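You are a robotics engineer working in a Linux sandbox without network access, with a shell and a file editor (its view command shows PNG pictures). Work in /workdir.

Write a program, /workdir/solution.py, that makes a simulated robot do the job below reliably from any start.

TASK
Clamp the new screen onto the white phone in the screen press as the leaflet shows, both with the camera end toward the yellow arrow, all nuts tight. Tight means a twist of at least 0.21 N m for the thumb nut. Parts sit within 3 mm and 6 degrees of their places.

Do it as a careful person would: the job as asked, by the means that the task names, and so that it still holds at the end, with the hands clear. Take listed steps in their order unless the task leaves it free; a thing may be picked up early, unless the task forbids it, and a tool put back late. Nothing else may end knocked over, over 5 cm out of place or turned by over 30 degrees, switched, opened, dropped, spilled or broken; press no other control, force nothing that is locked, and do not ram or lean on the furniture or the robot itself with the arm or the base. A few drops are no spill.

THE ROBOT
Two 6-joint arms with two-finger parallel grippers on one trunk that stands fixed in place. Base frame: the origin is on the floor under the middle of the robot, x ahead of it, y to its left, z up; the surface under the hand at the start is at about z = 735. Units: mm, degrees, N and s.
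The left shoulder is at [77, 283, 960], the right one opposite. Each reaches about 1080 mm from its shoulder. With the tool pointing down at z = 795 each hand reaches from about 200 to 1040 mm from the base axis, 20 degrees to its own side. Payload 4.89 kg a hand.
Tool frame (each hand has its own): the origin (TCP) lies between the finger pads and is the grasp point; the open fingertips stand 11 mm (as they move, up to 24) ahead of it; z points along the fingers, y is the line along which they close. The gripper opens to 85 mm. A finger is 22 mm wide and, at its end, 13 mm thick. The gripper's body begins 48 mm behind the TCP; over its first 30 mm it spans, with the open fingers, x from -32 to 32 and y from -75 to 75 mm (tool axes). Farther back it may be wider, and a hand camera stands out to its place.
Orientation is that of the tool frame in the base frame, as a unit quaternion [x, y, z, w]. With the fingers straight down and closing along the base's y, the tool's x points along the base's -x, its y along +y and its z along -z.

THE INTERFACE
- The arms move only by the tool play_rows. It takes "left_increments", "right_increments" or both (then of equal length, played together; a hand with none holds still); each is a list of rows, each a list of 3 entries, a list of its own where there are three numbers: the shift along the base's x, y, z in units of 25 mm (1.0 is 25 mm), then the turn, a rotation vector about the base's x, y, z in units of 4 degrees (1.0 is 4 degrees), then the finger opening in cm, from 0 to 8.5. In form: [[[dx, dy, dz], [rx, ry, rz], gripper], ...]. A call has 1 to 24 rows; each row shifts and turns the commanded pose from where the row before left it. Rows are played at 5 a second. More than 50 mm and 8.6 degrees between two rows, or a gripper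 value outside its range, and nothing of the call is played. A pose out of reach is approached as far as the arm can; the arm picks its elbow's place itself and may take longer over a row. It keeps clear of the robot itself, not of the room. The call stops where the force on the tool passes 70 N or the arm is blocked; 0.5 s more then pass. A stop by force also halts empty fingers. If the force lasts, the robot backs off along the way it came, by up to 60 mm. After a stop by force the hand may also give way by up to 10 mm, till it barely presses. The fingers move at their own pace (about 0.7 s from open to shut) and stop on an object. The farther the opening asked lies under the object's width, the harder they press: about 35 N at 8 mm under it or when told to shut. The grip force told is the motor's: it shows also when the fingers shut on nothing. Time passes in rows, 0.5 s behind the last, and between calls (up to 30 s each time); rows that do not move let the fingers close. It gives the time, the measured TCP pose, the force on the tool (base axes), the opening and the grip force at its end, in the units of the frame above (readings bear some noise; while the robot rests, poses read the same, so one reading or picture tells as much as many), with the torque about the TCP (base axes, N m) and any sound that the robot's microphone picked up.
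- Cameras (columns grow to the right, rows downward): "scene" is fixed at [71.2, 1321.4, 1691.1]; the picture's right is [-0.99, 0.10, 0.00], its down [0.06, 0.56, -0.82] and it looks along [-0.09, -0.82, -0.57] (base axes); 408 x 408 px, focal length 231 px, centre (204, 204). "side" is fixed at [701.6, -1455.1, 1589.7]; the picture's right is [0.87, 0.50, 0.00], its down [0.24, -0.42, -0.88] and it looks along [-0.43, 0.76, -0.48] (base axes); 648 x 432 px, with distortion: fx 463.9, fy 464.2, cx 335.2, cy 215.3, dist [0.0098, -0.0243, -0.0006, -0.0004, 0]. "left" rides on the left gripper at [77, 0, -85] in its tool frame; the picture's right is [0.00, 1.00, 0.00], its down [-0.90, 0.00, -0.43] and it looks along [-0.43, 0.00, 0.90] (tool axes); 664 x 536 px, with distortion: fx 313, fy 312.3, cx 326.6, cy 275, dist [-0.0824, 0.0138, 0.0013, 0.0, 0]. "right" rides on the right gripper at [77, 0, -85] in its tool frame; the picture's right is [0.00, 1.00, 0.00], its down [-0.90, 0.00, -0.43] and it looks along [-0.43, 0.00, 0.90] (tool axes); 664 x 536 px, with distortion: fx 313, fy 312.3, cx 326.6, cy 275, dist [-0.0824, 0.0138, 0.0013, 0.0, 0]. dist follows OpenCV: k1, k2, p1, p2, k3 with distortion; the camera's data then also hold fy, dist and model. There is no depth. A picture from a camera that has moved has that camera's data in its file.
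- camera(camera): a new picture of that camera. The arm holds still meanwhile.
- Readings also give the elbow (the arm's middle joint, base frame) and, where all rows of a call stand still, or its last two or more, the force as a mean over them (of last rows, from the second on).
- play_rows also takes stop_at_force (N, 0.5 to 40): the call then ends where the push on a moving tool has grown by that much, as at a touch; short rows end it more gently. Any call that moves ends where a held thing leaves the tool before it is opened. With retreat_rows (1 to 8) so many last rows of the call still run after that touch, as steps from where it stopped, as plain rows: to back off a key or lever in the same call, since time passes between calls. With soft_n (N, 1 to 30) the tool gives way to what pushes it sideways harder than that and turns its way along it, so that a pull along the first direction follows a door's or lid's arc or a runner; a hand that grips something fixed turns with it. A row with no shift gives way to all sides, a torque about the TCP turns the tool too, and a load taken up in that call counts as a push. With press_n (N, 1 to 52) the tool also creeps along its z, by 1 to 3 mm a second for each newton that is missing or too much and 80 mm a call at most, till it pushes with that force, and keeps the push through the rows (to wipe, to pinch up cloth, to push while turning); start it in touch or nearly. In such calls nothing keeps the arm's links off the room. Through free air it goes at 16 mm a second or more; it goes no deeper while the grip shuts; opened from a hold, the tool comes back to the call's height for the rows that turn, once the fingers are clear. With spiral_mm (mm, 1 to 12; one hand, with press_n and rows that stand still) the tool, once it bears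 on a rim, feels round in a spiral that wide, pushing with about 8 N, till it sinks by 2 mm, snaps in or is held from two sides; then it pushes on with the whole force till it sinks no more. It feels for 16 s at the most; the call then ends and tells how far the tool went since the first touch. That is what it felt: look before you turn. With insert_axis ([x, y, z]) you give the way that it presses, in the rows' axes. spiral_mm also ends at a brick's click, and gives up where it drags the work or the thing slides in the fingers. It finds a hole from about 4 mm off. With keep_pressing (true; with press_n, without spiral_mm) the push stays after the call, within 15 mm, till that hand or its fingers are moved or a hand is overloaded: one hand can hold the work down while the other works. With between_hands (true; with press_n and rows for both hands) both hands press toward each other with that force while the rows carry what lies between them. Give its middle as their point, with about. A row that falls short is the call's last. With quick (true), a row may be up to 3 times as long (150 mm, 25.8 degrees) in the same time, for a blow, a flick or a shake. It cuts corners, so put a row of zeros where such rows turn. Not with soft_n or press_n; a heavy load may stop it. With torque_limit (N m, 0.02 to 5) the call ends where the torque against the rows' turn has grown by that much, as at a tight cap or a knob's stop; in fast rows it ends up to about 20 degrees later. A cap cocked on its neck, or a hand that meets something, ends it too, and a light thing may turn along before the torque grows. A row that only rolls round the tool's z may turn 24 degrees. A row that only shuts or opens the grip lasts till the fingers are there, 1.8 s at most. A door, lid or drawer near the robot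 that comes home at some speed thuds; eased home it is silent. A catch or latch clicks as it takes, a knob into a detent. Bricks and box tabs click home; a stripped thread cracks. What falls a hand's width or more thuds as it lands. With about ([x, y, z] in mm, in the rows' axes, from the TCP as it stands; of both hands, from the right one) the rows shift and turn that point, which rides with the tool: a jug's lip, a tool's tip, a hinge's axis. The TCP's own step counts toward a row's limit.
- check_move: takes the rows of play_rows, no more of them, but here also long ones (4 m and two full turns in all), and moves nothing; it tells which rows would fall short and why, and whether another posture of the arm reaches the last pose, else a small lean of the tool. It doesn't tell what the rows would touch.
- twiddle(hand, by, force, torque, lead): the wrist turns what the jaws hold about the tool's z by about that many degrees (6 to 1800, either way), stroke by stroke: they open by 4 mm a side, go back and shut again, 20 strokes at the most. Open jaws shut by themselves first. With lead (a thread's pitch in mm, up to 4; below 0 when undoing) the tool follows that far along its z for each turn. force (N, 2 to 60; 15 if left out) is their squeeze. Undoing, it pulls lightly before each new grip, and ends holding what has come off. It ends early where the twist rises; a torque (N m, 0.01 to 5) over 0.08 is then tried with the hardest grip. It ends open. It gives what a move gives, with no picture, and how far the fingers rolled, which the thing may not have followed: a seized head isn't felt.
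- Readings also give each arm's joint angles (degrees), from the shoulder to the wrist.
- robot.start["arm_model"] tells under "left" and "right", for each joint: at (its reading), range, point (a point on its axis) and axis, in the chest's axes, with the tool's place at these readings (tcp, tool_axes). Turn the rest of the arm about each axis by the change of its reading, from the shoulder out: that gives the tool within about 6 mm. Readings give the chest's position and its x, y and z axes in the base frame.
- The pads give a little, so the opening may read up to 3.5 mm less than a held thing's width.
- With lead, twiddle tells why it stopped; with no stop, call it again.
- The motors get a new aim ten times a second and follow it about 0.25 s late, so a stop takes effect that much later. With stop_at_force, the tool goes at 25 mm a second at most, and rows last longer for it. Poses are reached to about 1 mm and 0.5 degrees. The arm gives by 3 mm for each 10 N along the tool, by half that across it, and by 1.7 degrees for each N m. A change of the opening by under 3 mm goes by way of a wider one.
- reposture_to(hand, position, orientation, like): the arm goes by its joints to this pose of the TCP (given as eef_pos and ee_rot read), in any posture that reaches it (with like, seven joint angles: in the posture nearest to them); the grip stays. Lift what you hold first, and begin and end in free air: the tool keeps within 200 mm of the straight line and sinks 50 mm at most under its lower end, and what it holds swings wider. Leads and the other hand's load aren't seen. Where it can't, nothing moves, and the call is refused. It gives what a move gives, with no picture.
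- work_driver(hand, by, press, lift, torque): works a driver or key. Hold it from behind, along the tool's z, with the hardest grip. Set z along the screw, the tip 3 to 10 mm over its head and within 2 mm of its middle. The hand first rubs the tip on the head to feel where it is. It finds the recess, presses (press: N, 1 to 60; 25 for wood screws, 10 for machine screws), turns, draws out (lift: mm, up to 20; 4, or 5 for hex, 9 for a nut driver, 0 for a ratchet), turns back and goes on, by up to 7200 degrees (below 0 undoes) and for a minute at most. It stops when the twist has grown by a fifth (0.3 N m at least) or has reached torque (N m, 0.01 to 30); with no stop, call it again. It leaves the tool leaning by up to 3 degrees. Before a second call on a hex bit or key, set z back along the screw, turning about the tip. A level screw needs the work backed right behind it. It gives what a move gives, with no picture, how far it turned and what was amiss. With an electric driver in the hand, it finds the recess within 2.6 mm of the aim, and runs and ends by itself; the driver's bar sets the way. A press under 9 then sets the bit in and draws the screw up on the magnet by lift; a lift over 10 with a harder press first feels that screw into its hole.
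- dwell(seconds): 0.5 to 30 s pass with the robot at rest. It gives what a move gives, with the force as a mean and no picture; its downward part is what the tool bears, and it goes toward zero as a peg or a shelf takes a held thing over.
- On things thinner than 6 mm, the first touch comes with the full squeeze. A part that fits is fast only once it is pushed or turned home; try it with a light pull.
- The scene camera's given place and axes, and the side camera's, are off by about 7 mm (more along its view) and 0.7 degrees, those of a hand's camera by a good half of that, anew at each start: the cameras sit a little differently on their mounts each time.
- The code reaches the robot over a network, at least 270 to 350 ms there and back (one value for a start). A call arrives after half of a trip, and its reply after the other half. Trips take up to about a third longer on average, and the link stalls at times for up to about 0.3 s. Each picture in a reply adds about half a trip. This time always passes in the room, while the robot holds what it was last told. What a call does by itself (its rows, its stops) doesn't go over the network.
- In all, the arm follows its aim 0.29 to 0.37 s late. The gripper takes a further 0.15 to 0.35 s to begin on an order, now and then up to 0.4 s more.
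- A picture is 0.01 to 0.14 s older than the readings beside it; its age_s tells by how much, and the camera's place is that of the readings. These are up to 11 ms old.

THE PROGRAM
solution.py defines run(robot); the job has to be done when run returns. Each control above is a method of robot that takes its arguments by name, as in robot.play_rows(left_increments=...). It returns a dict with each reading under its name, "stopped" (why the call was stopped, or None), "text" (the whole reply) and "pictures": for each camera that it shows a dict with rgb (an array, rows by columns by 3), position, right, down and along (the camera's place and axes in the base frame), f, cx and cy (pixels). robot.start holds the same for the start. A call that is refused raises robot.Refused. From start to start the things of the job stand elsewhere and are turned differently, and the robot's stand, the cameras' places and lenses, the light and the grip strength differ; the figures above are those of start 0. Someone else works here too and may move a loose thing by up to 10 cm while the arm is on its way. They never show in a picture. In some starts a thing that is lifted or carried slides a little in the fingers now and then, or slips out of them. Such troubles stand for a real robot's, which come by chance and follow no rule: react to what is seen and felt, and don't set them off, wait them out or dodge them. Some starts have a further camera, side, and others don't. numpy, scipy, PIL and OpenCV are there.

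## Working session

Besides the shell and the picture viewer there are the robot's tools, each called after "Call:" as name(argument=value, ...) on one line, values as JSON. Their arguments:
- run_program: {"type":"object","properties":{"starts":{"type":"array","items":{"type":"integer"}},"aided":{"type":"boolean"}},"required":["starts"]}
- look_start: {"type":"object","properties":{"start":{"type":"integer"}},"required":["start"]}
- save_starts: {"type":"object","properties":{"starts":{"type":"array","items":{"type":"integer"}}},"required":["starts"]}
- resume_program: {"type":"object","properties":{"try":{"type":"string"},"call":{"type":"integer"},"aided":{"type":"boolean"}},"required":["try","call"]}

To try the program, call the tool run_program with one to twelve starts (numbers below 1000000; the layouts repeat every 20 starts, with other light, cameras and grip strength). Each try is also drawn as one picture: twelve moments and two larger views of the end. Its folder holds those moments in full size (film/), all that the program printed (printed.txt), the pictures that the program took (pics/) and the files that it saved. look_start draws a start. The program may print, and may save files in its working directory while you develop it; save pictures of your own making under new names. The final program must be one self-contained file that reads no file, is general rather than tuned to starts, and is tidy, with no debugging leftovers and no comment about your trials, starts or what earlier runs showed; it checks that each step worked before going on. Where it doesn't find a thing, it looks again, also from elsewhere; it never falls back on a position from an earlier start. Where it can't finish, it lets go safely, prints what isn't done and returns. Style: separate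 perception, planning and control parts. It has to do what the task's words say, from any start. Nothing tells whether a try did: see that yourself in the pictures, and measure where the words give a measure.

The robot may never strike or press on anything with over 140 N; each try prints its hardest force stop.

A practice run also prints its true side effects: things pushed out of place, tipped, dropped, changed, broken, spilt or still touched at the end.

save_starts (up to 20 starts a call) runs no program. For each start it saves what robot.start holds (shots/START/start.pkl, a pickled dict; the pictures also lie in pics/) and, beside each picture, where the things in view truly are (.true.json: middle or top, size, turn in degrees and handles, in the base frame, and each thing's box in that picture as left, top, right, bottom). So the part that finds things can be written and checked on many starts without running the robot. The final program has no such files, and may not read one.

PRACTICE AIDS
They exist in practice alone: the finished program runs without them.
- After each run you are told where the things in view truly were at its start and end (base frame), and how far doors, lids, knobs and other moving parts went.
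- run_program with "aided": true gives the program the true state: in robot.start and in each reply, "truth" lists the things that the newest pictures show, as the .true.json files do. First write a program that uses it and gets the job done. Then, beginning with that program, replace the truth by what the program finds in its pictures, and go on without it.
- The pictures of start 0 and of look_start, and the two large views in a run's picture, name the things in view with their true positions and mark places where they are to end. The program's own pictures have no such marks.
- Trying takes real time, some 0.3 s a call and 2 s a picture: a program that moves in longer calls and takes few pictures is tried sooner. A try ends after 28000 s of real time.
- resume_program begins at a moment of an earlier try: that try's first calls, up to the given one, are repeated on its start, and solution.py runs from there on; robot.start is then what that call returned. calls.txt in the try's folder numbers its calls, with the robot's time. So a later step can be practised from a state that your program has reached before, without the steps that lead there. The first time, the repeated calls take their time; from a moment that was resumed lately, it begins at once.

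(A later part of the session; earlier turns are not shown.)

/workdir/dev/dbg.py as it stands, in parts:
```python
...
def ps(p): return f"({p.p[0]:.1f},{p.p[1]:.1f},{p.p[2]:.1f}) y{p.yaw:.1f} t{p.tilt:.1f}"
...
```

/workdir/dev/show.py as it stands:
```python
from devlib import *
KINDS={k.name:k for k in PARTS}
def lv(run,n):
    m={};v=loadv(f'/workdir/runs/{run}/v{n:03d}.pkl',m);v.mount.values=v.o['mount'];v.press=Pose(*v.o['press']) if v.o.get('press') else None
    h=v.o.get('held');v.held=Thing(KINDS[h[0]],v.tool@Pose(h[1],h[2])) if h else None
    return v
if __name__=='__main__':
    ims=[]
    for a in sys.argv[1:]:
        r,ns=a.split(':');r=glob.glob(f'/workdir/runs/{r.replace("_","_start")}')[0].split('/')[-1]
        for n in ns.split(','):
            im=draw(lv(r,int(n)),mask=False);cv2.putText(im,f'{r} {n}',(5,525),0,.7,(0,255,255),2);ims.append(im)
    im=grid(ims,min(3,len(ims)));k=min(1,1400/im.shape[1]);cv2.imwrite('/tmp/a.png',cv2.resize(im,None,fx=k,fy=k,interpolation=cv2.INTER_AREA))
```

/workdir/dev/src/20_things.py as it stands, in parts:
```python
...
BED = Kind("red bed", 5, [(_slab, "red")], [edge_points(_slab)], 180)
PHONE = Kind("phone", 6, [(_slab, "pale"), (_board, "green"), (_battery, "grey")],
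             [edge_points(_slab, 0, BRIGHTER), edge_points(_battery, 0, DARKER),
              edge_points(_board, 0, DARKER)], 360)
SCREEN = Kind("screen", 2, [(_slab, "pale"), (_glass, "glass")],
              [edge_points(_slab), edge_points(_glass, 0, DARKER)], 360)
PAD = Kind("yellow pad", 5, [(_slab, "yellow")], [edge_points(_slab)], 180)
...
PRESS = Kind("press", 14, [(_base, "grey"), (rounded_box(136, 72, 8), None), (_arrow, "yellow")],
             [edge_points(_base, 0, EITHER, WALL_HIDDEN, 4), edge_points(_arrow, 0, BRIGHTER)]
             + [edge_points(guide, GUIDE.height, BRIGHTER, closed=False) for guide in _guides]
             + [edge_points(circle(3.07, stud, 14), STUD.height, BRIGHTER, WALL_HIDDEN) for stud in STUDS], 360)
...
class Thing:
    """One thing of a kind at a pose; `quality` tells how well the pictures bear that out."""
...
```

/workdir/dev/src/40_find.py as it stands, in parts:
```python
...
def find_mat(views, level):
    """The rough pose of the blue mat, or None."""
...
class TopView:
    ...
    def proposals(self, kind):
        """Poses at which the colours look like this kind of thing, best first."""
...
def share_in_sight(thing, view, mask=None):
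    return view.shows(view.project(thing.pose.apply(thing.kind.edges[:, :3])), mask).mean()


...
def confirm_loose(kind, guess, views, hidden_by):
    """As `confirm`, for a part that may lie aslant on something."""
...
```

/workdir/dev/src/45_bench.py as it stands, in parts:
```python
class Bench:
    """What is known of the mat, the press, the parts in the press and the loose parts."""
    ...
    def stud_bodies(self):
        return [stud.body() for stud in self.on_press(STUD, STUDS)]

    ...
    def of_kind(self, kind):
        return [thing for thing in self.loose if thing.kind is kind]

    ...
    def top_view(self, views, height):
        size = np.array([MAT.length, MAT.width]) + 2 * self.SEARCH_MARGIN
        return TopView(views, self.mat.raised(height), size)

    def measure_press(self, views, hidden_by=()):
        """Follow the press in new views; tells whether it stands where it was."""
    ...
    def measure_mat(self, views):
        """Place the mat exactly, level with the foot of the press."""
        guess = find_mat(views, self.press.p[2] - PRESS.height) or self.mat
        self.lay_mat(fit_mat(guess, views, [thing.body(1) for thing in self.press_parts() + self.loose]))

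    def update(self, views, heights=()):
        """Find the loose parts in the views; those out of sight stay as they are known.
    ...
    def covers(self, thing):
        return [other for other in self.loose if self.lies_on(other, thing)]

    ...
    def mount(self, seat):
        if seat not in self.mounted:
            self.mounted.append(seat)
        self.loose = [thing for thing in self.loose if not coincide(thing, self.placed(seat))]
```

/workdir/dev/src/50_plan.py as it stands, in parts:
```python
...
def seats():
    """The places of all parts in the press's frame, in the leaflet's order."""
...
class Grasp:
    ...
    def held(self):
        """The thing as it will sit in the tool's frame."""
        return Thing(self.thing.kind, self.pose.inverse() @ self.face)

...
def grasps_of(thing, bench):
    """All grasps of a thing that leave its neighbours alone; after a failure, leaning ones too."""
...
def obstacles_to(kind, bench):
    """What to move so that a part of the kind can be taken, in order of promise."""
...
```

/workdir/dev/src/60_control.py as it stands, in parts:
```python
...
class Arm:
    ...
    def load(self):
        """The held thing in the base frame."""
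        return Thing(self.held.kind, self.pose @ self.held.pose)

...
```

View /tmp/a.png

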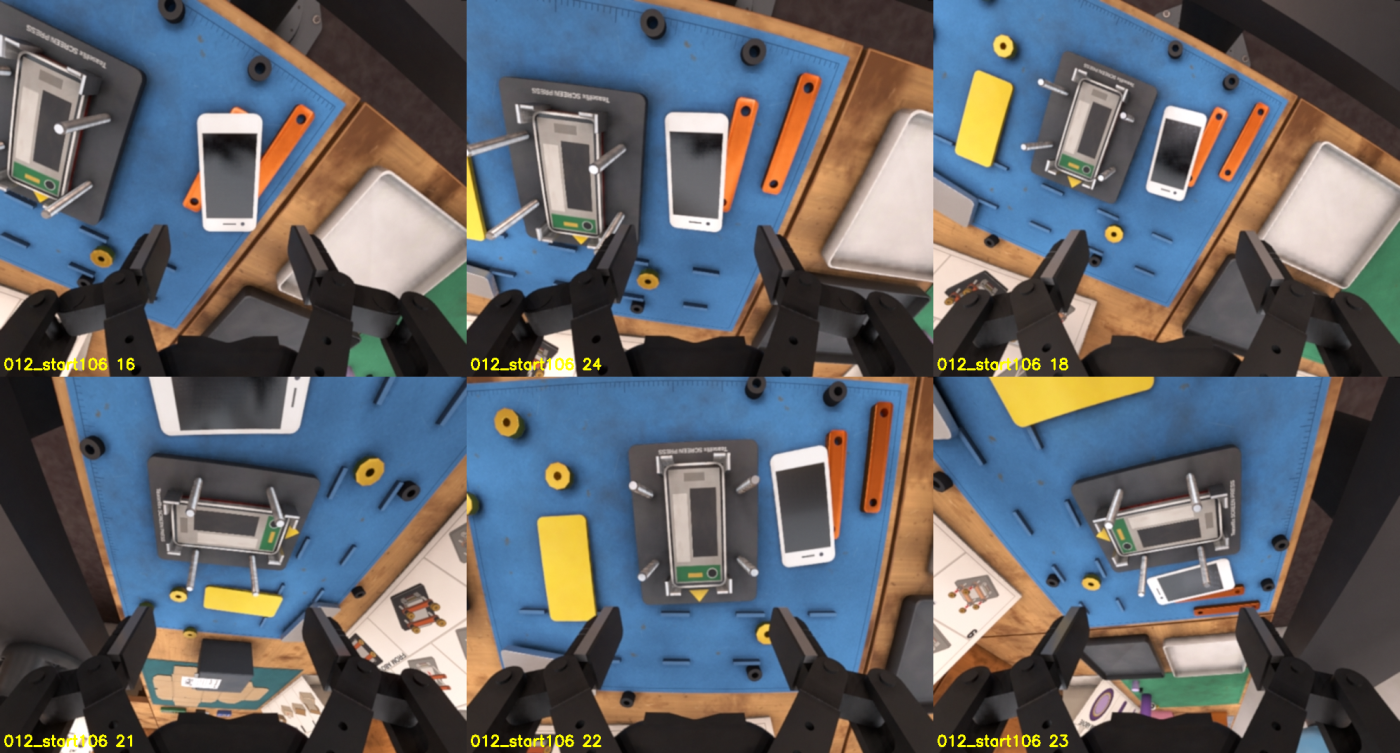

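```bash
cd /workdir/runs; grep -v "settle" 012_start108/log.txt | grep -v check_move | cut -c1-300 | awk '/fit_part cross bar/{f=1} f' | head -60; grep -c check_move 012_start108/log.txt; grep check_move 012_start108/log.txt | cut -c1-200| sort | uniq -c | sort -rn | head -8
```

```text
== fit_part cross bar #191 t=368.6
  hover pic37 cross bar (358.6,148.9,745.4) y-83.6 t0.3 h-84
    glance pic37 n=10
  grasp cross bar (358.4,148.5,745.4) y-83.5 t0.3 q1.00 h-84 held[ 0.    0.   16.81] tilt0 open32 depth7.5 cost0.6
  [down dz=[ 0.05 -0.18  0.36]] #200 t=389.0 (358.2,148.5,761.8) y96.3 t0.3 F[-0.5 -0.8  0.1] w=31.8 g=0.2  
  [picked] #202 t=392.8 (359.3,147.6,771.9) y96.3 t0.1 F[-0.1 -0.5 -0.5] w=20.1 g=19.4  
  aim pic38 held [ 0.3   0.08 16.08] d[-0.27  0.08  0.37][0.21 0.45 0.09] q[0.97, 0.9] dpress [ 0.39 -0.17  0.  ]
  [pushed [ 0.21  0.57 -0.27]] #210 t=407.9 (286.8,-14.9,803.2) y93.5 t0.3 F[-0.2 -0.9  7.6] w=20.1 g=19.1  
  seat pic39 q0.99 (-0.6,0.7,-0.3) y0.0 t0.1
== fit_part cross bar #213 t=412.5
  hover pic40 cross bar (229.1,219.3,745.4) y-95.9 t0.6 h-96
    glance pic40 n=9
  grasp cross bar (229.0,219.1,745.4) y-95.8 t0.6 q0.99 h-96 held[32.    0.   16.81] tilt0 open32 depth7.5 cost10.1
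    off #230 [ 0.92 -0.62  6.84] F[ 0.4  0.1 -0.2]
    off #231 [ 0.92 -0.62  6.84] F[-1.   0.6  0.8]
  [down dz=[-0.52  0.98 -6.84]] #231 t=433.9 (226.7,186.6,769.0) y84.3 t0.2 F[-1.   0.6  0.8] w=31.8 g=0.1  
!! SETBACK #232 pic40 q[0.99, 0.96, 0.98, 0.99] the fingers did not close on the cross bar
  [TAKE STOCK] #232 t=436.1 (226.7,186.6,769.1) y83.8 t0.2 F[-0.4  0.5  0.6] w=11.3 g=0.1  
    off #233 [-0.34  0.99  4.85] F[ 0.3  0.6 -0.1]
  survey left pic47 press (322.0,-13.0,751.4) y-176.5 t0.0 mount [-0.04  3.94 -3.37 -0.25  0.11 -0.04] unexpl 0
      thumb  (316.7,-211.3,751.4) y-178.0 t0.2 q1.00; cross  (229.1,219.1,745.4) y-95.7 t0.6 q1.00; thumb  (392.4,-210.1,751.4) y-167.2 t0.5 q1.00; thumb  (343.4,-139.9,751.4) y176.6 t0.7 q0.99; buffer (235.2,119.0,749.4) y-180.0 t0.5 q0.96; buffer (494.3,233.6,749.5) y-180.0 t0.3 q0.95; buffer (426
CHANGE ARMS
  survey right pic54 press (322.0,-13.1,750.7) y-176.5 t0.0 mount [-2.24 -5.23 -0.78 -0.08 -0.18 -0.01] unexpl 0
      thumb  (316.8,-210.6,751.3) y-178.1 t0.2 q1.00; buffer (235.3,118.5,749.3) y-180.0 t0.5 q0.96; buffer (310.7,194.7,749.3) y-180.0 t0.1 q0.96; buffer (494.1,233.5,749.4) y-180.0 t0.3 q0.95; cross  (229.1,218.6,745.3) y-95.4 t0.6 q0.95; buffer (426.6,-139.6,749.2) y-179.9 t0.3 q0.93; thumb  (392
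CHANGE ARMS
CHANGE ARMS
CHANGE ARMS
CHANGE ARMS
CHANGE ARMS
CHANGE ARMS
CHANGE ARMS
CHANGE ARMS
    off #513 [-3.6 -1.9 -2.5] F[ 0.4 -0.1  0.3]
CHANGE ARMS
CHANGE ARMS
CHANGE ARMS
CHANGE ARMS
CHANGE ARMS
CHANGE ARMS
CHANGE ARMS
CHANGE ARMS
    off #738 [ 3.17  1.86 -0.39] F[-0.1  0.1 -0.7]
CHANGE ARMS
CHANGE ARMS
CHANGE ARMS
!! SETBACK #835 pic54 q[0.95, 0.93, 0.91, 0.96] it is not to be found within reach
  [TAKE STOCK] #835 t=1022.1 (402.2,-4.0,889.0) y-179.8 t0.1 F[ 0.1 -0.6 -0.8] w=85.3 g=0.1  
  survey left pic61 press (322.2,-13.1,750.7) y-176.5 t0.0 mount [-0.04  3.94 -3.37 -0.25  0.11 -0.04] unexpl 0
      thumb  (316.8,-211.3,751.3) y-178.0 t0.2 q1.00; thumb  (343.5,-140.0,751.1) y176.6 t0.7 q1.00; cross  (229.1,219.2,745.2) y-95.6 t0.6 q1.00; thumb  (392.6,-210.2,751.2) y-166.4 t0.5 q1.00; thumb  (249.0,-119.1,751.2) y170.5 t1.2 q0.98; buffer (426.8,-140.0,749.2) y-179.9 t0.3 q0.96; buffer (23
CHANGE ARMS
CHANGE ARMS
CHANGE ARMS
CHANGE ARMS
CHANGE ARMS
CHANGE ARMS
CHANGE ARMS
    off #1039 [ 0.59  0.19 -3.6 ] F[-0.7 -0.5  0.1]
CHANGE ARMS
CHANGE ARMS
    off #1095 [-1.01  3.49  0.5 ] F[ 0.  -0.1  0.4]
2949
    102     check_move: right hand would fall short: row 5 (row 5: the arm would meet the robot's body; short by 4.0 mm and 0.0 degrees; no clear posture reaches the last pose from here; it does with the tool
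    101     check_move: right hand would fall short: row 5 (row 5: the arm would meet the robot's body; short by 6.0 mm and 0.0 degrees; no clear posture reaches the last pose from here; it does with the tool
     58     check_move: left hand would fall short: row 5 (row 5: the arm would meet the robot's body; short by 6.0 mm and 0.0 degrees; no clear posture reaches the last pose from here; it does with the tool 
     47     check_move: right hand would fall short: row 4, 5, 6 (row 4: the arm would meet the other arm; short by 36.0 mm and 11.0 degrees; no clear posture reaches the last pose from here; it does with the
     45     check_move: right hand would fall short: row 4, 5, 6 (row 4: the arm would meet the other arm; short by 27.0 mm and 9.0 degrees; no clear posture reaches the last pose from here; it does with the 
     44     check_move: right hand would fall short: row 4, 5, 6 (row 4: the arm would meet the other arm; short by 29.0 mm and 9.0 degrees; no clear posture reaches the last pose from here; it does with the 
     40     check_move: right hand would fall short: row 4, 5, 6 (row 4: the arm would meet the other arm; short by 8.0 mm and 3.0 degrees; no clear posture reaches the last pose from here; it does with the t
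     39     check_move: right hand would fall short: row 4, 5, 6 (row 4: the arm would meet the other arm; short by 34.0 mm and 11.0 degrees; no clear posture reaches the last pose from here; it does with the
```

```bash
cd /workdir/runs; grep -v "settle" 012_start111/log.txt | cut -c1-500 | head -60
```

```text
== fit_part red bed #1 t=0.0
  survey right pic7 press (338.3,34.6,750.3) y13.0 t0.0 mount [ 2.44 -3.12  2.09 -0.39 -0.4   0.14] unexpl 2799
      pressu (498.7,-159.9,752.2) y17.3 t9.1 q1.00; thumb  (365.8,-178.2,750.3) y11.2 t0.2 q1.00; thumb  (330.3,-112.8,750.3) y-6.0 t0.3 q1.00; thumb  (393.7,-91.5,750.3) y-4.6 t0.2 q1.00; thumb  (269.0,-216.7,750.3) y-12.8 t1.4 q0.99; phone (520.7,144.7,749.4) y-25.8 t0.5 q0.99; red be (315.9,172.2,749.1) y10.8 t0.3 q0.98; yellow (519.7,-31.0,749.6) y129.4 t1.7 q0.98; buffer (226.5,253.2,747.9) y0.0 t11.4 q0.98; buffer (415.4,208.8,748.3) y0.1 t0.4 q0.96; buffer (218.9,151.1,748.6) y0.1 t0.2 q0
  hover pic8 red bed (315.9,172.2,749.1) y10.8 t0.3 h11
    glance pic8 n=13
  grasp red bed (316.0,172.4,749.1) y10.8 t0.3 q1.00 h11 held[ 0.    0.   14.96] tilt0 open70 depth4.5 cost1.0
  [down dz=[ 0.33  0.08 -0.96]] #31 t=62.5 (315.7,172.4,765.0) y-169.4 t0.2 F[-1.1  0.4 -0.4] w=70.6 g=0.1  
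  [picked] #33 t=66.6 (316.6,172.7,773.9) y-169.0 t0.0 F[-0.6 -0.4 -0.9] w=58.0 g=35.1  
  aim pic9 held [-0.61  0.25 16.32] d[ 0.18  0.25 -0.3 ][ 1.05 -0.37  0.12] q[0.95, 0.96] dpress [ 0.26 -0.18  0.  ]
  aim pic10 held [-0.67  0.23 16.42] d[ 0.05 -0.02 -0.1 ][-0.09 -0.08  0.02] q[0.95, 0.84] dpress [-0.03 -0.01 -0.  ]
  [pushed [ 0.46 -0.14 -0.98]] #40 t=78.2 (338.6,34.2,771.2) y-167.1 t0.1 F[ 0.1 -0.7  5.1] w=58.0 g=35.3  
  seat pic11 q1.00 (0.4,-0.5,-0.7) y0.0 t0.1
== fit_part phone #43 t=82.7
  hover pic12 phone (520.7,144.7,749.3) y-25.9 t0.5 h-26
    glance pic12 n=12
  grasp phone (521.0,144.8,749.4) y-25.8 t0.5 q0.98 h-26 held[ 0.    0.   13.96] tilt0 open70 depth5.5 cost0.8
  [down dz=[ 0.08 -0.47 -0.19]] #51 t=98.5 (520.7,144.4,763.5) y154.3 t0.1 F[-0.6  0.1  0.4] w=69.9 g=0.1  
  [picked] #53 t=102.4 (520.5,144.4,773.7) y154.3 t0.1 F[-0.2  0.  -0.8] w=58.1 g=29.6  
  aim pic13 held [ 0.72  0.42 13.79] d[-0.69  0.42  0.56][ 0.11  0.09 -0.3 ] q[0.87, 0.89] dpress [-0.19  0.26  0.  ]
  aim pic14 held [ 0.74  0.44 13.79] d[-0.02  0.02 -0.  ][ 0.11 -0.1   0.04] q[0.86, 0.82] dpress [ 0.08 -0.2  -0.  ]
  [  touch10 left 2.9] #64 t=119.5 (338.7,34.8,775.6) y-166.9 t0.3 F[ 0.2 -0.2  0.7] w=58.1 g=30.2 stopped in row 12 (right hand): the force on the tool change 
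  [pushed [-0.65  0.36  0.43]] #64 t=119.5 (338.7,34.8,775.6) y-166.9 t0.3 F[ 0.2 -0.2  0.7] w=58.1 g=30.2 stopped in row 12 (right hand): the force on the tool change 
  seat pic15 q0.98 (0.1,0.0,-0.0) y0.4 t0.0
== fit_part screen #67 t=123.6
  survey right pic22 press (338.2,34.5,750.3) y13.0 t0.0 mount [ 2.44 -3.12  2.09 -0.39 -0.4   0.14] unexpl 2848
      pressu (498.7,-159.9,752.2) y17.3 t9.1 q1.00; thumb  (269.1,-216.6,750.3) y-12.9 t1.4 q1.00; cross  (324.8,215.0,744.3) y0.0 t1.8 q1.00; thumb  (365.8,-177.9,750.3) y11.3 t0.2 q0.99; thumb  (330.2,-112.5,750.3) y-6.0 t0.3 q0.99; buffer (226.5,253.2,747.9) y0.0 t11.4 q0.99; cross  (324.8,163.1,744.3) y-0.1 t0.2 q0.99; yellow (519.7,-31.1,749.6) y129.4 t1.8 q0.98; thumb  (393.5,-91.4,750.3) y-4.6 t0.2 q0.98; buffer (415.4,208.7,748.3) y0.1 t0.4 q0.96; buffer (218.9,151.1,748.6) y0.1 t0.2 q0.
  hover pic23 yellow pad (519.7,-31.1,749.6) y129.4 t1.8 h129
    glance pic23 n=13
    check_move: right hand would fall short: row 6 (row 6: the arm would meet the robot's body; short by 46.0 mm and 7.0 degrees; no clear posture reaches the last pose from here)
    check_move: right hand would fall short: row 6 (row 6: the arm would meet the robot's body; short by 46.0 mm and 7.0 degrees; no clear posture reaches the last pose from here)
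    check_move: right hand would fall short: row 6 (row 6: the arm would meet the robot's body; short by 46.0 mm and 7.0 degrees; no clear posture reaches the last pose from here)
    check_move: right hand would fall short: row 6 (row 6: the arm would meet the robot's body; short by 46.0 mm and 7.0 degrees; no clear posture reaches the last pose from here)
    check_move: right hand would fall short: row 6 (row 6: the arm would meet the robot's body; short by 46.0 mm and 7.0 degrees; no clear posture reaches the last pose from here)
    check_move: right hand would fall short: row 6 (row 6: the arm would meet the robot's body; short by 47.0 mm and 7.0 degrees; no clear posture reaches the last pose from here)
    check_move: right hand would fall short: row 6 (row 6: the arm would meet the robot's body; short by 47.0 mm and 7.0 degrees; no clear posture reaches the last pose from here)
    check_move: right hand would fall short: row 8 (row 8: the arm would meet the robot's body; short by 47.0 mm and 7.0 degrees; no clear posture reaches the last pose from here)
    check_move: right hand would fall short: row 8 (row 8: the arm would meet the robot's body; short by 46.0 mm and 7.0 degrees; no clear posture reaches the last pose from here)
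    check_move: right hand would fall short: row 8 (row 8: the arm would meet the robot's body; short by 47.0 mm and 7.0 degrees; no clear posture reaches the last pose from here)
    check_move: right hand would fall short: row 8 (row 8: the arm would meet the robot's body; short by 46.0 mm and 7.0 degrees; no clear posture reaches the last pose from here)
    check_move: right hand would fall short: row 8 (row 8: the arm would meet the robot's body; short by 47.0 mm and 7.0 degrees; no clear posture reaches the last pose from here)
    check_move: right hand would fall short: row 8 (row 8: the arm would meet the robot's body; short by 46.0 mm and 7.0 degrees; no clear posture reaches the last pose from here)
    check_move: right hand would fall short: row 8 (row 8: the arm would meet the robot's body; short by 48.0 mm and 7.0 degrees; no clear posture reaches the last pose from here)
    check_move: right hand would fall short: row 6 (row 6: the arm would meet the robot's body; short by 47.0 mm and 7.0 degrees; no clear posture reaches the last pose from here)
    check_move: right hand would fall short: row 6 (row 6: the arm would meet the robot's body; short by 47.0 mm and 7.0 degrees; no clear posture reaches the last pose from here)
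    check_move: right hand would fall short: row 6 (row 6: the arm would meet the robot's body; short by 47.0 mm and 7.0 degrees; no clear posture reaches the last pose from here)
    check_move: right hand would fall short: row 6 (row 6: the arm would meet the robot's body; short by 47.0 mm and 7.0 degrees; no clear posture reaches the last pose from here)
    check_move: right hand would fall short: row 6 (row 6: the arm would meet the robot's body; short by 47.0 mm and 7.0 degrees; no clear posture reaches the last pose from here)
    check_move: right hand would fall short: row 6 (row 6: the arm would meet the robot's body; short by 47.0 mm and 7.0 degrees; no clear posture reaches the last pose from here)
    check_move: right hand would fall short: row 6 (row 6: the arm would meet the robot's body; short by 47.0 mm and 7.0 degrees; no clear posture reaches the last pose from here)
    check_move: right hand would fall short: row 8 (row 8: the arm would meet the robot's body; short by 46.0 mm and 7.0 degrees; no clear posture reaches the last pose from here)
    check_move: right hand would fall short: row 6 (row 6: the arm would meet the robot's body; short by 47.0 mm and 7.0 degrees; no clear posture reaches the last pose from here)
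    check_move: right hand would fall short: row 8 (row 8: the arm would meet the robot's body; short by 48.0 mm and 7.0 degrees; no clear posture reaches the last pose from here)
    check_move: right hand would fall short: row 6 (row 6: the arm would meet the robot's body; short by 47.0 mm and 7.0 degrees; no clear posture reaches the last pose from here)
    check_move: right hand would fall short: row 8 (row 8: the arm would meet the robot's body; short by 46.0 mm and 7.0 degrees; no clear posture reaches the last pose from here)
    check_move: right hand would fall short: row 6 (row 6: the arm would meet the robot's body; short by 47.0 mm and 7.0 degrees; no clear posture reaches the last pose from here)
    check_move: right hand would fall short: row 8 (row 8: the arm would meet the robot's body; short by 48.0 mm and 7.0 degrees; no clear posture reaches the last pose from here)
    check_move: right hand would fall short: row 8 (row 8: the arm would meet the robot's body; short by 46.0 mm and 7.0 degrees; no clear posture reaches the last pose from here)
    check_move: right hand would fall short: row 6 (row 6: the arm would meet the robot's body; short by 47.0 mm and 7.0 degrees; no clear posture reaches the last pose from here)
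    check_move: right hand would fall short: row 8 (row 8: the arm would meet the robot's body; short by 46.0 mm and 7.0 degrees; no clear posture reaches the last pose from here)
    check_move: right hand would fall short: row 8 (row 8: the arm would meet the robot's body; short by 48.0 mm and 7.0 degrees; no clear posture reaches the last pose from here)
```

```bash
cd /workdir/runs; grep -v "settle" 012_start111/log.txt | grep -v check_move | cut -c1-400 | sed -n 27,80p;  grep check_move 012_start111/log.txt | cut -c1-260| sort | uniq -c | sort -rn | head -8; tail -5 012_start111/calls.txt; cd ../dev;  python show.py 012_111:23,24,25,26,27,28
```

```text
  hover pic23 yellow pad (519.7,-31.1,749.6) y129.4 t1.8 h129
    glance pic23 n=13
CHANGE ARMS
    off #130 [-2.3  -3.64  2.3 ] F[0.  0.1 0.2]
    off #170 [-3.5   1.18 -1.17] F[-0.1  1.   0.7]
!! SETBACK #180 pic39 q[0.12, 0.23, 0.23, 0.21] the press is not to be seen
  [TAKE STOCK] #180 t=254.8 (524.4,-145.5,948.0) y155.0 t9.9 F[ 0.5  0.7 -0.1] w=85.2 g=0.0  
!! SETBACK #228 pic55 q[0.24, 0.23, 0.23, 0.13] the press is not to be seen
  [TAKE STOCK] #228 t=317.6 (544.8,-131.3,948.2) y180.0 t10.0 F[ 0.1 -0.1  0.1] w=85.2 g=0.0  
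!! SETBACK #276 pic71 q[0.27, 0.3, 0.24, 0.14] the press is not to be seen
  [TAKE STOCK] #276 t=379.2 (572.0,-114.8,949.3) y-155.1 t10.0 F[ 0.  -0.4  0.6] w=85.2 g=0.0  
    off #287 [-0.5  -3.22  1.53] F[-0.6 -0.2 -0.9]
!! SETBACK #324 pic87 q[0.15, 0.26, 0.25, 0.3] the press is not to be seen
  [TAKE STOCK] #324 t=441.5 (522.0,-146.9,948.0) y155.2 t10.2 F[0.6 0.3 0.4] w=85.2 g=0.1  
    off #344 [1.9  2.82 2.13] F[ 0.1 -0.4  0.1]
!! SETBACK #372 pic103 q[0.24, 0.25, 0.24, 0.18] the press is not to be seen
  [TAKE STOCK] #372 t=503.3 (545.5,-132.4,947.0) y179.9 t10.3 F[ 0.2 -0.4 -0.3] w=85.2 g=0.0  
!! SETBACK #420 pic119 q[0.29, 0.32, 0.24, 0.16] the press is not to be seen
  [TAKE STOCK] #420 t=565.2 (569.5,-115.8,948.7) y-154.9 t10.5 F[-0.2 -0.7 -0.3] w=85.2 g=0.1  
!! SETBACK #468 pic135 q[0.14, 0.26, 0.27, 0.27] the press is not to be seen
!! SETBACK #468 pic135 q[0.14, 0.26, 0.27, 0.27] no success with the screen in 7 attempts
    off #469 [-1.1  1.4 -3.2] F[ 0.8 -0.9  0.2]
END 470 135 635.9
     14     check_move: right hand would fall short: row 6 (row 6: the arm would meet the robot's body; short by 47.0 mm and 7.0 degrees; no clear posture reaches the last pose from here)
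      9     check_move: right hand would fall short: row 8 (row 8: the arm would meet the robot's body; short by 46.0 mm and 7.0 degrees; no clear posture reaches the last pose from here)
      5     check_move: right hand would fall short: row 6 (row 6: the arm would meet the robot's body; short by 46.0 mm and 7.0 degrees; no clear posture reaches the last pose from here)
      4     check_move: right hand would fall short: row 8 (row 8: the arm would meet the robot's body; short by 48.0 mm and 7.0 degrees; no clear posture reaches the last pose from here)
      3     check_move: right hand would fall short: row 8 (row 8: the arm would meet the robot's body; short by 49.0 mm and 7.0 degrees; no clear posture reaches the last pose from here)
      3     check_move: right hand would fall short: row 8 (row 8: the arm would meet the robot's body; short by 47.0 mm and 7.0 degrees; no clear posture reaches the last pose from here)
466 624.1 s check_move
467 627.0 s play_rows
468 627.4 s camera
469 631.3 s play_rows
470 635.9 s play_rows
```

View /workdir/runs/012_start111/film.png

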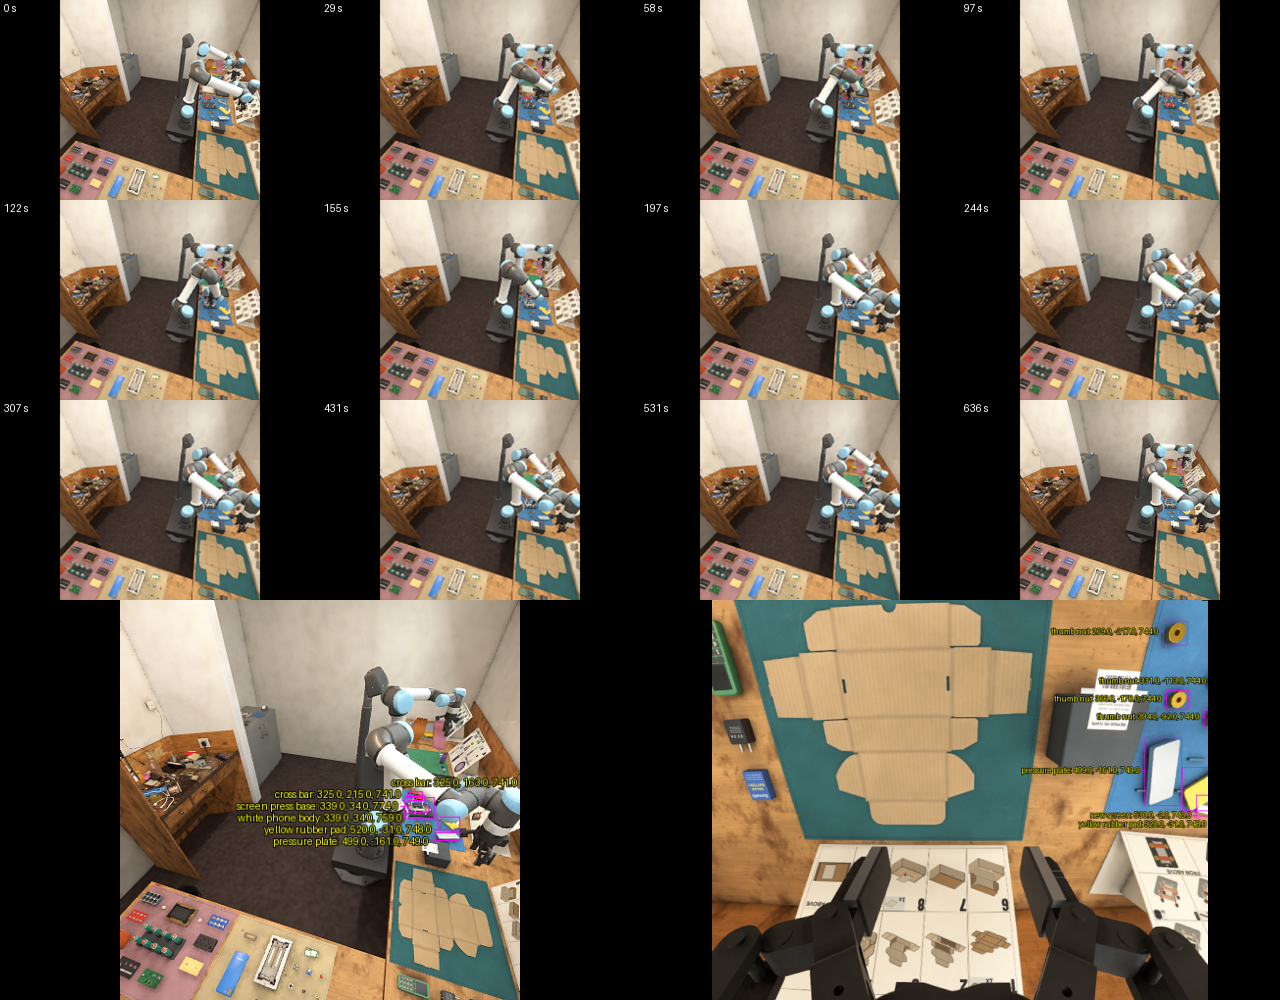

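View /tmp/a.png

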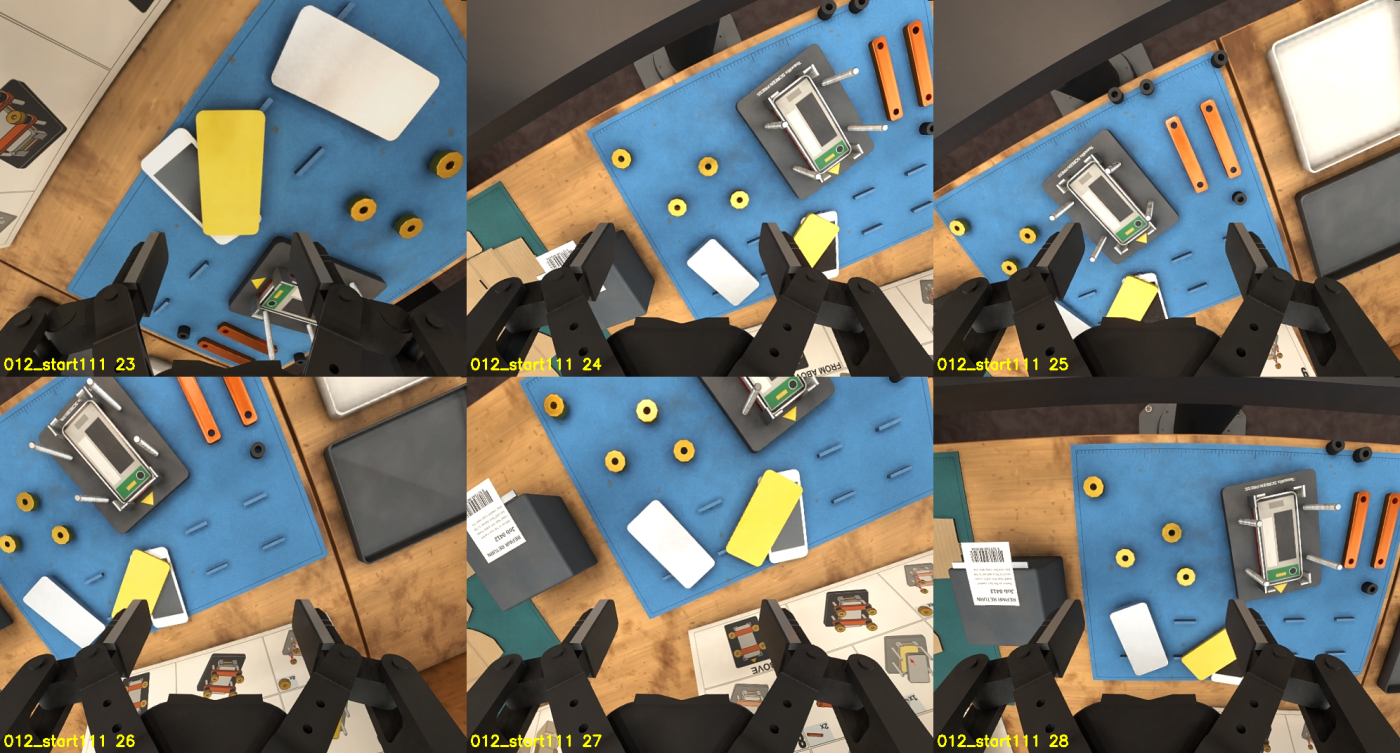

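```bash
cd /workdir/dev; cat t17.py; cat t23.py; ls; grep "survey right pic22" -A1 ../runs/012_start111/log.txt
```

```text
from devlib import *
class FakeRobot:
    def __init__(s,n): s.start=pickle.load(open(f'/workdir/shots/{n%20}/start.pkl','rb'))
    def check_move(s,**k): return {}
def hits_box(g,b):
    m=Pose.level(*b.mat.p,wrap(b.mat.yaw,180));p=m.inverse().apply(g.pose.advanced(tip_reach(g.thing.kind.width)).apply(swept_by_hand(g.thing.kind.width,g.opening)))
    inside=(p[:,1]<-BOXY)&(p[:,0]>BOXX[0])&(p[:,0]<BOXX[1])&(p[:,2]<73)
    return (-BOXY-p[inside,1]).max() if inside.any() else 0
BOXY,BOXX=278,(-45,74)
for d in RUNS[int(sys.argv[1]):int(sys.argv[2])]:
    V,T,press=loadrun(d,cal=False)
    b=Bench(find_mat(V[:4],737));b.find_press(V[:4]);b.calibrate(V[0].mount,V[:7]);b.measure_mat(V[:7]);b.update(V[:7])
    if d[-2:]=='44':print('mat',ps(b.mat))
    r=FakeRobot(int(d[-2:]));arms=[Arm(r,'right'),Arm(r,'left')]
    if b.mat.p[1]>0:arms.reverse()
    for a in arms:a.aim=a.aim.at_height(860)
    out=[];t0=time.time()
    for seat in seats():
        moved=[]
        for _ in range(7):
            a,g,is_part=next_pick(b.placed(seat),arms,b,moved)
            if g is None: out.append(f'NO {seat.kind.name}'*bool(b.of_kind(seat.kind)));break
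            h=hits_box(g,b)
            if a is not arms[0]:arms.reverse();out.append('SWITCH')
            if g.cost>5 or not is_part or h or b.failures_at(g.thing):out.append(f'{g.thing.kind.name[:6]}{"" if is_part else "*"}(h{g.pose.heading:.0f} o{g.held().pose.p[0]:.0f} r{g.held().pose.tilt:.0f} g{(g.opening-g.thing.kind.width)/2:.0f} d{g.depth:.1f} c{g.cost:.0f}){f"BOX{h:.0f}"*bool(h)}')
            if h: b.failed_grasps.append((g.thing,g.pose));continue
            b.loose.remove(g.thing)
            if is_part:
                goal=tool_poses_for(g.held(),b.placed(seat))[0]
                if goal.tilt>1.5:out.append(f'TILT {goal.tilt}')
                if not hand_clears(goal,seat.kind,b):out.append(f'UNCLEAR {seat.kind.name} {g.held().pose.p[0]:.0f}')
                break
            sp=free_spots(g.thing.kind,g.thing.pose,b)[0];b.loose.append(Thing(g.thing.kind,sp));moved.append(g.thing.kind)
            if not b.of_kind(seat.kind):break
        b.mounted.append(seat)
    print(d[-2:],arms[0].side,f'{time.time()-t0:.0f}s',*out)
exec(open('t17.py').read().split('for d in RUNS')[0])
d=RUNS[int(sys.argv[1])]
V,T,press=loadrun(d,cal=False)
b=Bench(find_mat(V[:4],737));b.find_press(V[:4]);b.calibrate(V[0].mount,V[:7]);b.measure_mat(V[:7]);b.update(V[:7])
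print(ps(b.mat))
for kind in (PHONE,PLATE):
    t=b.of_kind(kind)[0];print(kind.name,ps(t.pose),t.pose.R[2]);te=Terrain(b,t)
    for off in (-24,-12,0,12,24):
        for roll in ((0,) if kind is PHONE else (-12,-6,0,6,12)):
            g=Grasp(t,te,0,off,roll,6.0);hand=g.level_with_top.advanced(max(kind.height-.5,3.5)).apply(swept_by_hand(kind.width,g.opening))
            print(off,roll,f'tilt{g.pose.tilt:.0f} d{g.depth:.1f} c{g.cost:.1f} in{te.intrusion(hand):.0f} un{te.share_on_unexplained(hand):.2f} box{hits_box(g,b):.0f}')
im=np.dstack([b.clutter*255,b.unexplained*255,np.clip((te.heights-735)*12,0,255)]).astype(np.uint8)
cv2.imwrite('/tmp/a.png',im)
a.txt
b.txt
base.py
build.sh
collect.py
collect2.py
cols.pkl
core0.py
dbg.py
devlib.py
diag.py
draft.py
exp_track.py
geo0.py
layouts.png
layouts.py
m2.py
m3.py
m_press.py
o.png
rep.sh
sheet.py
sheet0.png
sheet1.png
sheet2.png
sheet3.png
show.py
src
src_v10
starts.txt
t1.py
t10.py
t11.py
t12.py
t13.py
t14.py
t15.py
t16.py
t17.py
t18.py
t2.py
t20.py
t21.py
t22.py
t23.py
t3.py
t4.py
t5.py
t6.py
t7.py
t8.py
t9.py
v.png
v2.png
x0.npy
  survey right pic22 press (338.2,34.5,750.3) y13.0 t0.0 mount [ 2.44 -3.12  2.09 -0.39 -0.4   0.14] unexpl 2848
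      pressu (498.7,-159.9,752.2) y17.3 t9.1 q1.00; thumb  (269.1,-216.6,750.3) y-12.9 t1.4 q1.00; cross  (324.8,215.0,744.3) y0.0 t1.8 q1.00; thumb  (365.8,-177.9,750.3) y11.3 t0.2 q0.99; thumb  (330.2,-112.5,750.3) y-6.0 t0.3 q0.99; buffer (226.5,253.2,747.9) y0.0 t11.4 q0.99; cross  (324.8,163.1,744.3) y-0.1 t0.2 q0.99; yellow (519.7,-31.1,749.6) y129.4 t1.8 q0.98; thumb  (393.5,-91.4,750.3) y-4.6 t0.2 q0.98; buffer (415.4,208.7,748.3) y0.1 t0.4 q0.96; buffer (218.9,151.1,748.6) y0.1 t0.2 q0.95; buffer (209.5,109.1,748.3) y0.1 t12.1 q0.87
```

```bash
cd /workdir/dev; cat > t24.py <<'EOF'
from show import *
class FakeRobot:
    def __init__(s,n): s.start=pickle.load(open(f'/workdir/shots/{n%20}/start.pkl','rb'))
    def check_move(s,**k): return {}
def bench_from(run,ns,mounted=0,heights=()):
    V=[lv(run,n) for n in ns]
    b=Bench(find_mat(V[:4],737));b.press=V[-1].press;b.mounted=seats()[:mounted]
    b.measure_press(V);b.measure_mat(V);b.update(V,heights);return b,V
def things(b):
    for t in b.loose: print('  ',t.kind.name,ps(t.pose),f'q{t.quality:.2f}')
def gs(g): return f'{g.thing.kind.name} h{g.pose.heading:.0f} o{g.held().pose.p[0]:.0f} tilt{g.pose.tilt:.0f} r{g.held().pose.tilt:.0f} g{(g.opening-g.thing.kind.width)/2:.1f} d{g.depth:.1f} c{g.cost:.1f}'
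if __name__=='__main__':
    b,V=bench_from('012_start111',range(16,23),2)
    v=lv('012_start111',23);b.update([v]);things(b)
    for t in b.loose:
        if t.kind in (PAD,SCREEN):
            print(t.kind.name,[c.kind.name for c in b.covers(t)])
            for g in sorted(grasps_of(t,b),key=lambda g:g.cost)[:6]:print(gs(g))
    print([t.kind.name for t in obstacles_to(SCREEN,b)])
EOF
python t24.py
```

```text
   thumb nut (366.0,-178.5,750.3) yaw 11.0 tilt 0.6 q1.00
   thumb nut (330.3,-113.0,750.3) yaw -5.7 tilt 0.5 q1.00
   thumb nut (394.0,-91.9,750.3) yaw -4.4 tilt 0.5 q1.00
   pressure plate (498.4,-160.2,751.8) yaw 17.1 tilt 9.2 q0.97
   yellow pad (519.8,-31.2,749.6) yaw 129.4 tilt 1.9 q0.97
   thumb nut (269.1,-216.7,750.3) yaw -13.5 tilt 0.2 q1.00
   cross bar (324.7,215.2,744.3) yaw -0.1 tilt 0.1 q1.00
   buffer (226.3,253.5,747.5) yaw 0.0 tilt 11.3 q0.99
   cross bar (324.8,163.1,744.3) yaw -0.1 tilt 0.2 q0.99
   buffer (415.4,208.7,748.3) yaw 0.0 tilt 0.3 q0.96
   buffer (218.9,151.1,748.5) yaw 0.0 tilt 0.5 q0.95
   buffer (209.5,109.1,748.4) yaw 0.1 tilt 12.2 q0.87
yellow pad []
yellow pad h129 o0 tilt0 r0 g6.0 d4.5 c6.4
yellow pad h-51 o0 tilt0 r0 g6.0 d4.5 c6.4
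yellow pad h129 o-4 tilt0 r0 g6.0 d4.5 c6.8
yellow pad h129 o4 tilt0 r0 g6.0 d4.5 c6.8
yellow pad h-51 o4 tilt0 r0 g6.0 d4.5 c6.8
yellow pad h-51 o-4 tilt0 r0 g6.0 d4.5 c6.8
['yellow pad', 'pressure plate']
```

```bash
cd /workdir/dev; cat > t25.py <<'EOF'
from t24 import *
run='012_start111'
b,V=bench_from(run,range(1,8),0)
S=seats()
def gl(n):
    v=lv(run,n);b.press=v.press
    if share_in_sight(Thing(PRESS, b.press), v) > 0.7:b.measure_press([v])
    b.update([v]);print(n,len(b.loose))
gl(8);b.loose.remove(b.of_kind(BED)[0]);b.mount(S[0]);gl(12);b.loose.remove(b.of_kind(PHONE)[0]);b.mount(S[1])
V=[lv(run,n) for n in range(16,23)];b.press=V[-1].press;b.measure_press(V);b.measure_mat(V);b.loose=[t for t in b.loose if t.quality>.8];b.update(V);print(len(b.loose))
gl(23);things(b)
v=lv(run,23);tv=b.top_view([v],10.)
for g in itertools.islice(tv.proposals(SCREEN),8):
    t=confirm_loose(SCREEN,g,[v],b.stud_bodies());print(ps(g),'->',ps(t.pose),t.quality,share_in_sight(t,v))
EOF
python t25.py
```

```text
8 13
12 12
12
23 12
   thumb nut (366.0,-178.5,750.3) yaw 11.2 tilt 0.6 q1.00
   thumb nut (330.3,-113.0,750.3) yaw -5.8 tilt 0.5 q1.00
   thumb nut (394.0,-91.8,750.3) yaw -4.4 tilt 0.5 q1.00
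   pressure plate (498.5,-160.1,752.4) yaw 17.2 tilt 8.8 q0.97
   yellow pad (519.8,-31.2,749.6) yaw 129.4 tilt 1.9 q0.97
   thumb nut (269.8,-215.8,753.6) yaw -12.6 tilt 0.9 q1.00
   cross bar (324.7,215.2,744.3) yaw -0.1 tilt 0.1 q1.00
   buffer (226.3,253.5,747.5) yaw 0.2 tilt 11.4 q0.99
   cross bar (324.8,163.1,744.3) yaw -0.1 tilt 0.2 q0.99
   buffer (415.4,208.7,748.3) yaw 0.2 tilt 0.4 q0.96
   buffer (218.9,151.1,748.5) yaw 0.1 tilt 0.4 q0.95
   buffer (209.5,109.1,748.4) yaw 0.0 tilt 12.3 q0.87
(537.6,10.6,746.3) yaw -30.0 tilt 0.0 -> (537.2,12.1,736.8) yaw 158.6 tilt 15.2 0.08379565418400371 1.0
(401.6,74.8,746.3) yaw -160.0 tilt 0.0 -> (419.1,57.8,765.9) yaw -161.6 tilt 6.0 0.10333450333450335 0.9271844660194175
```

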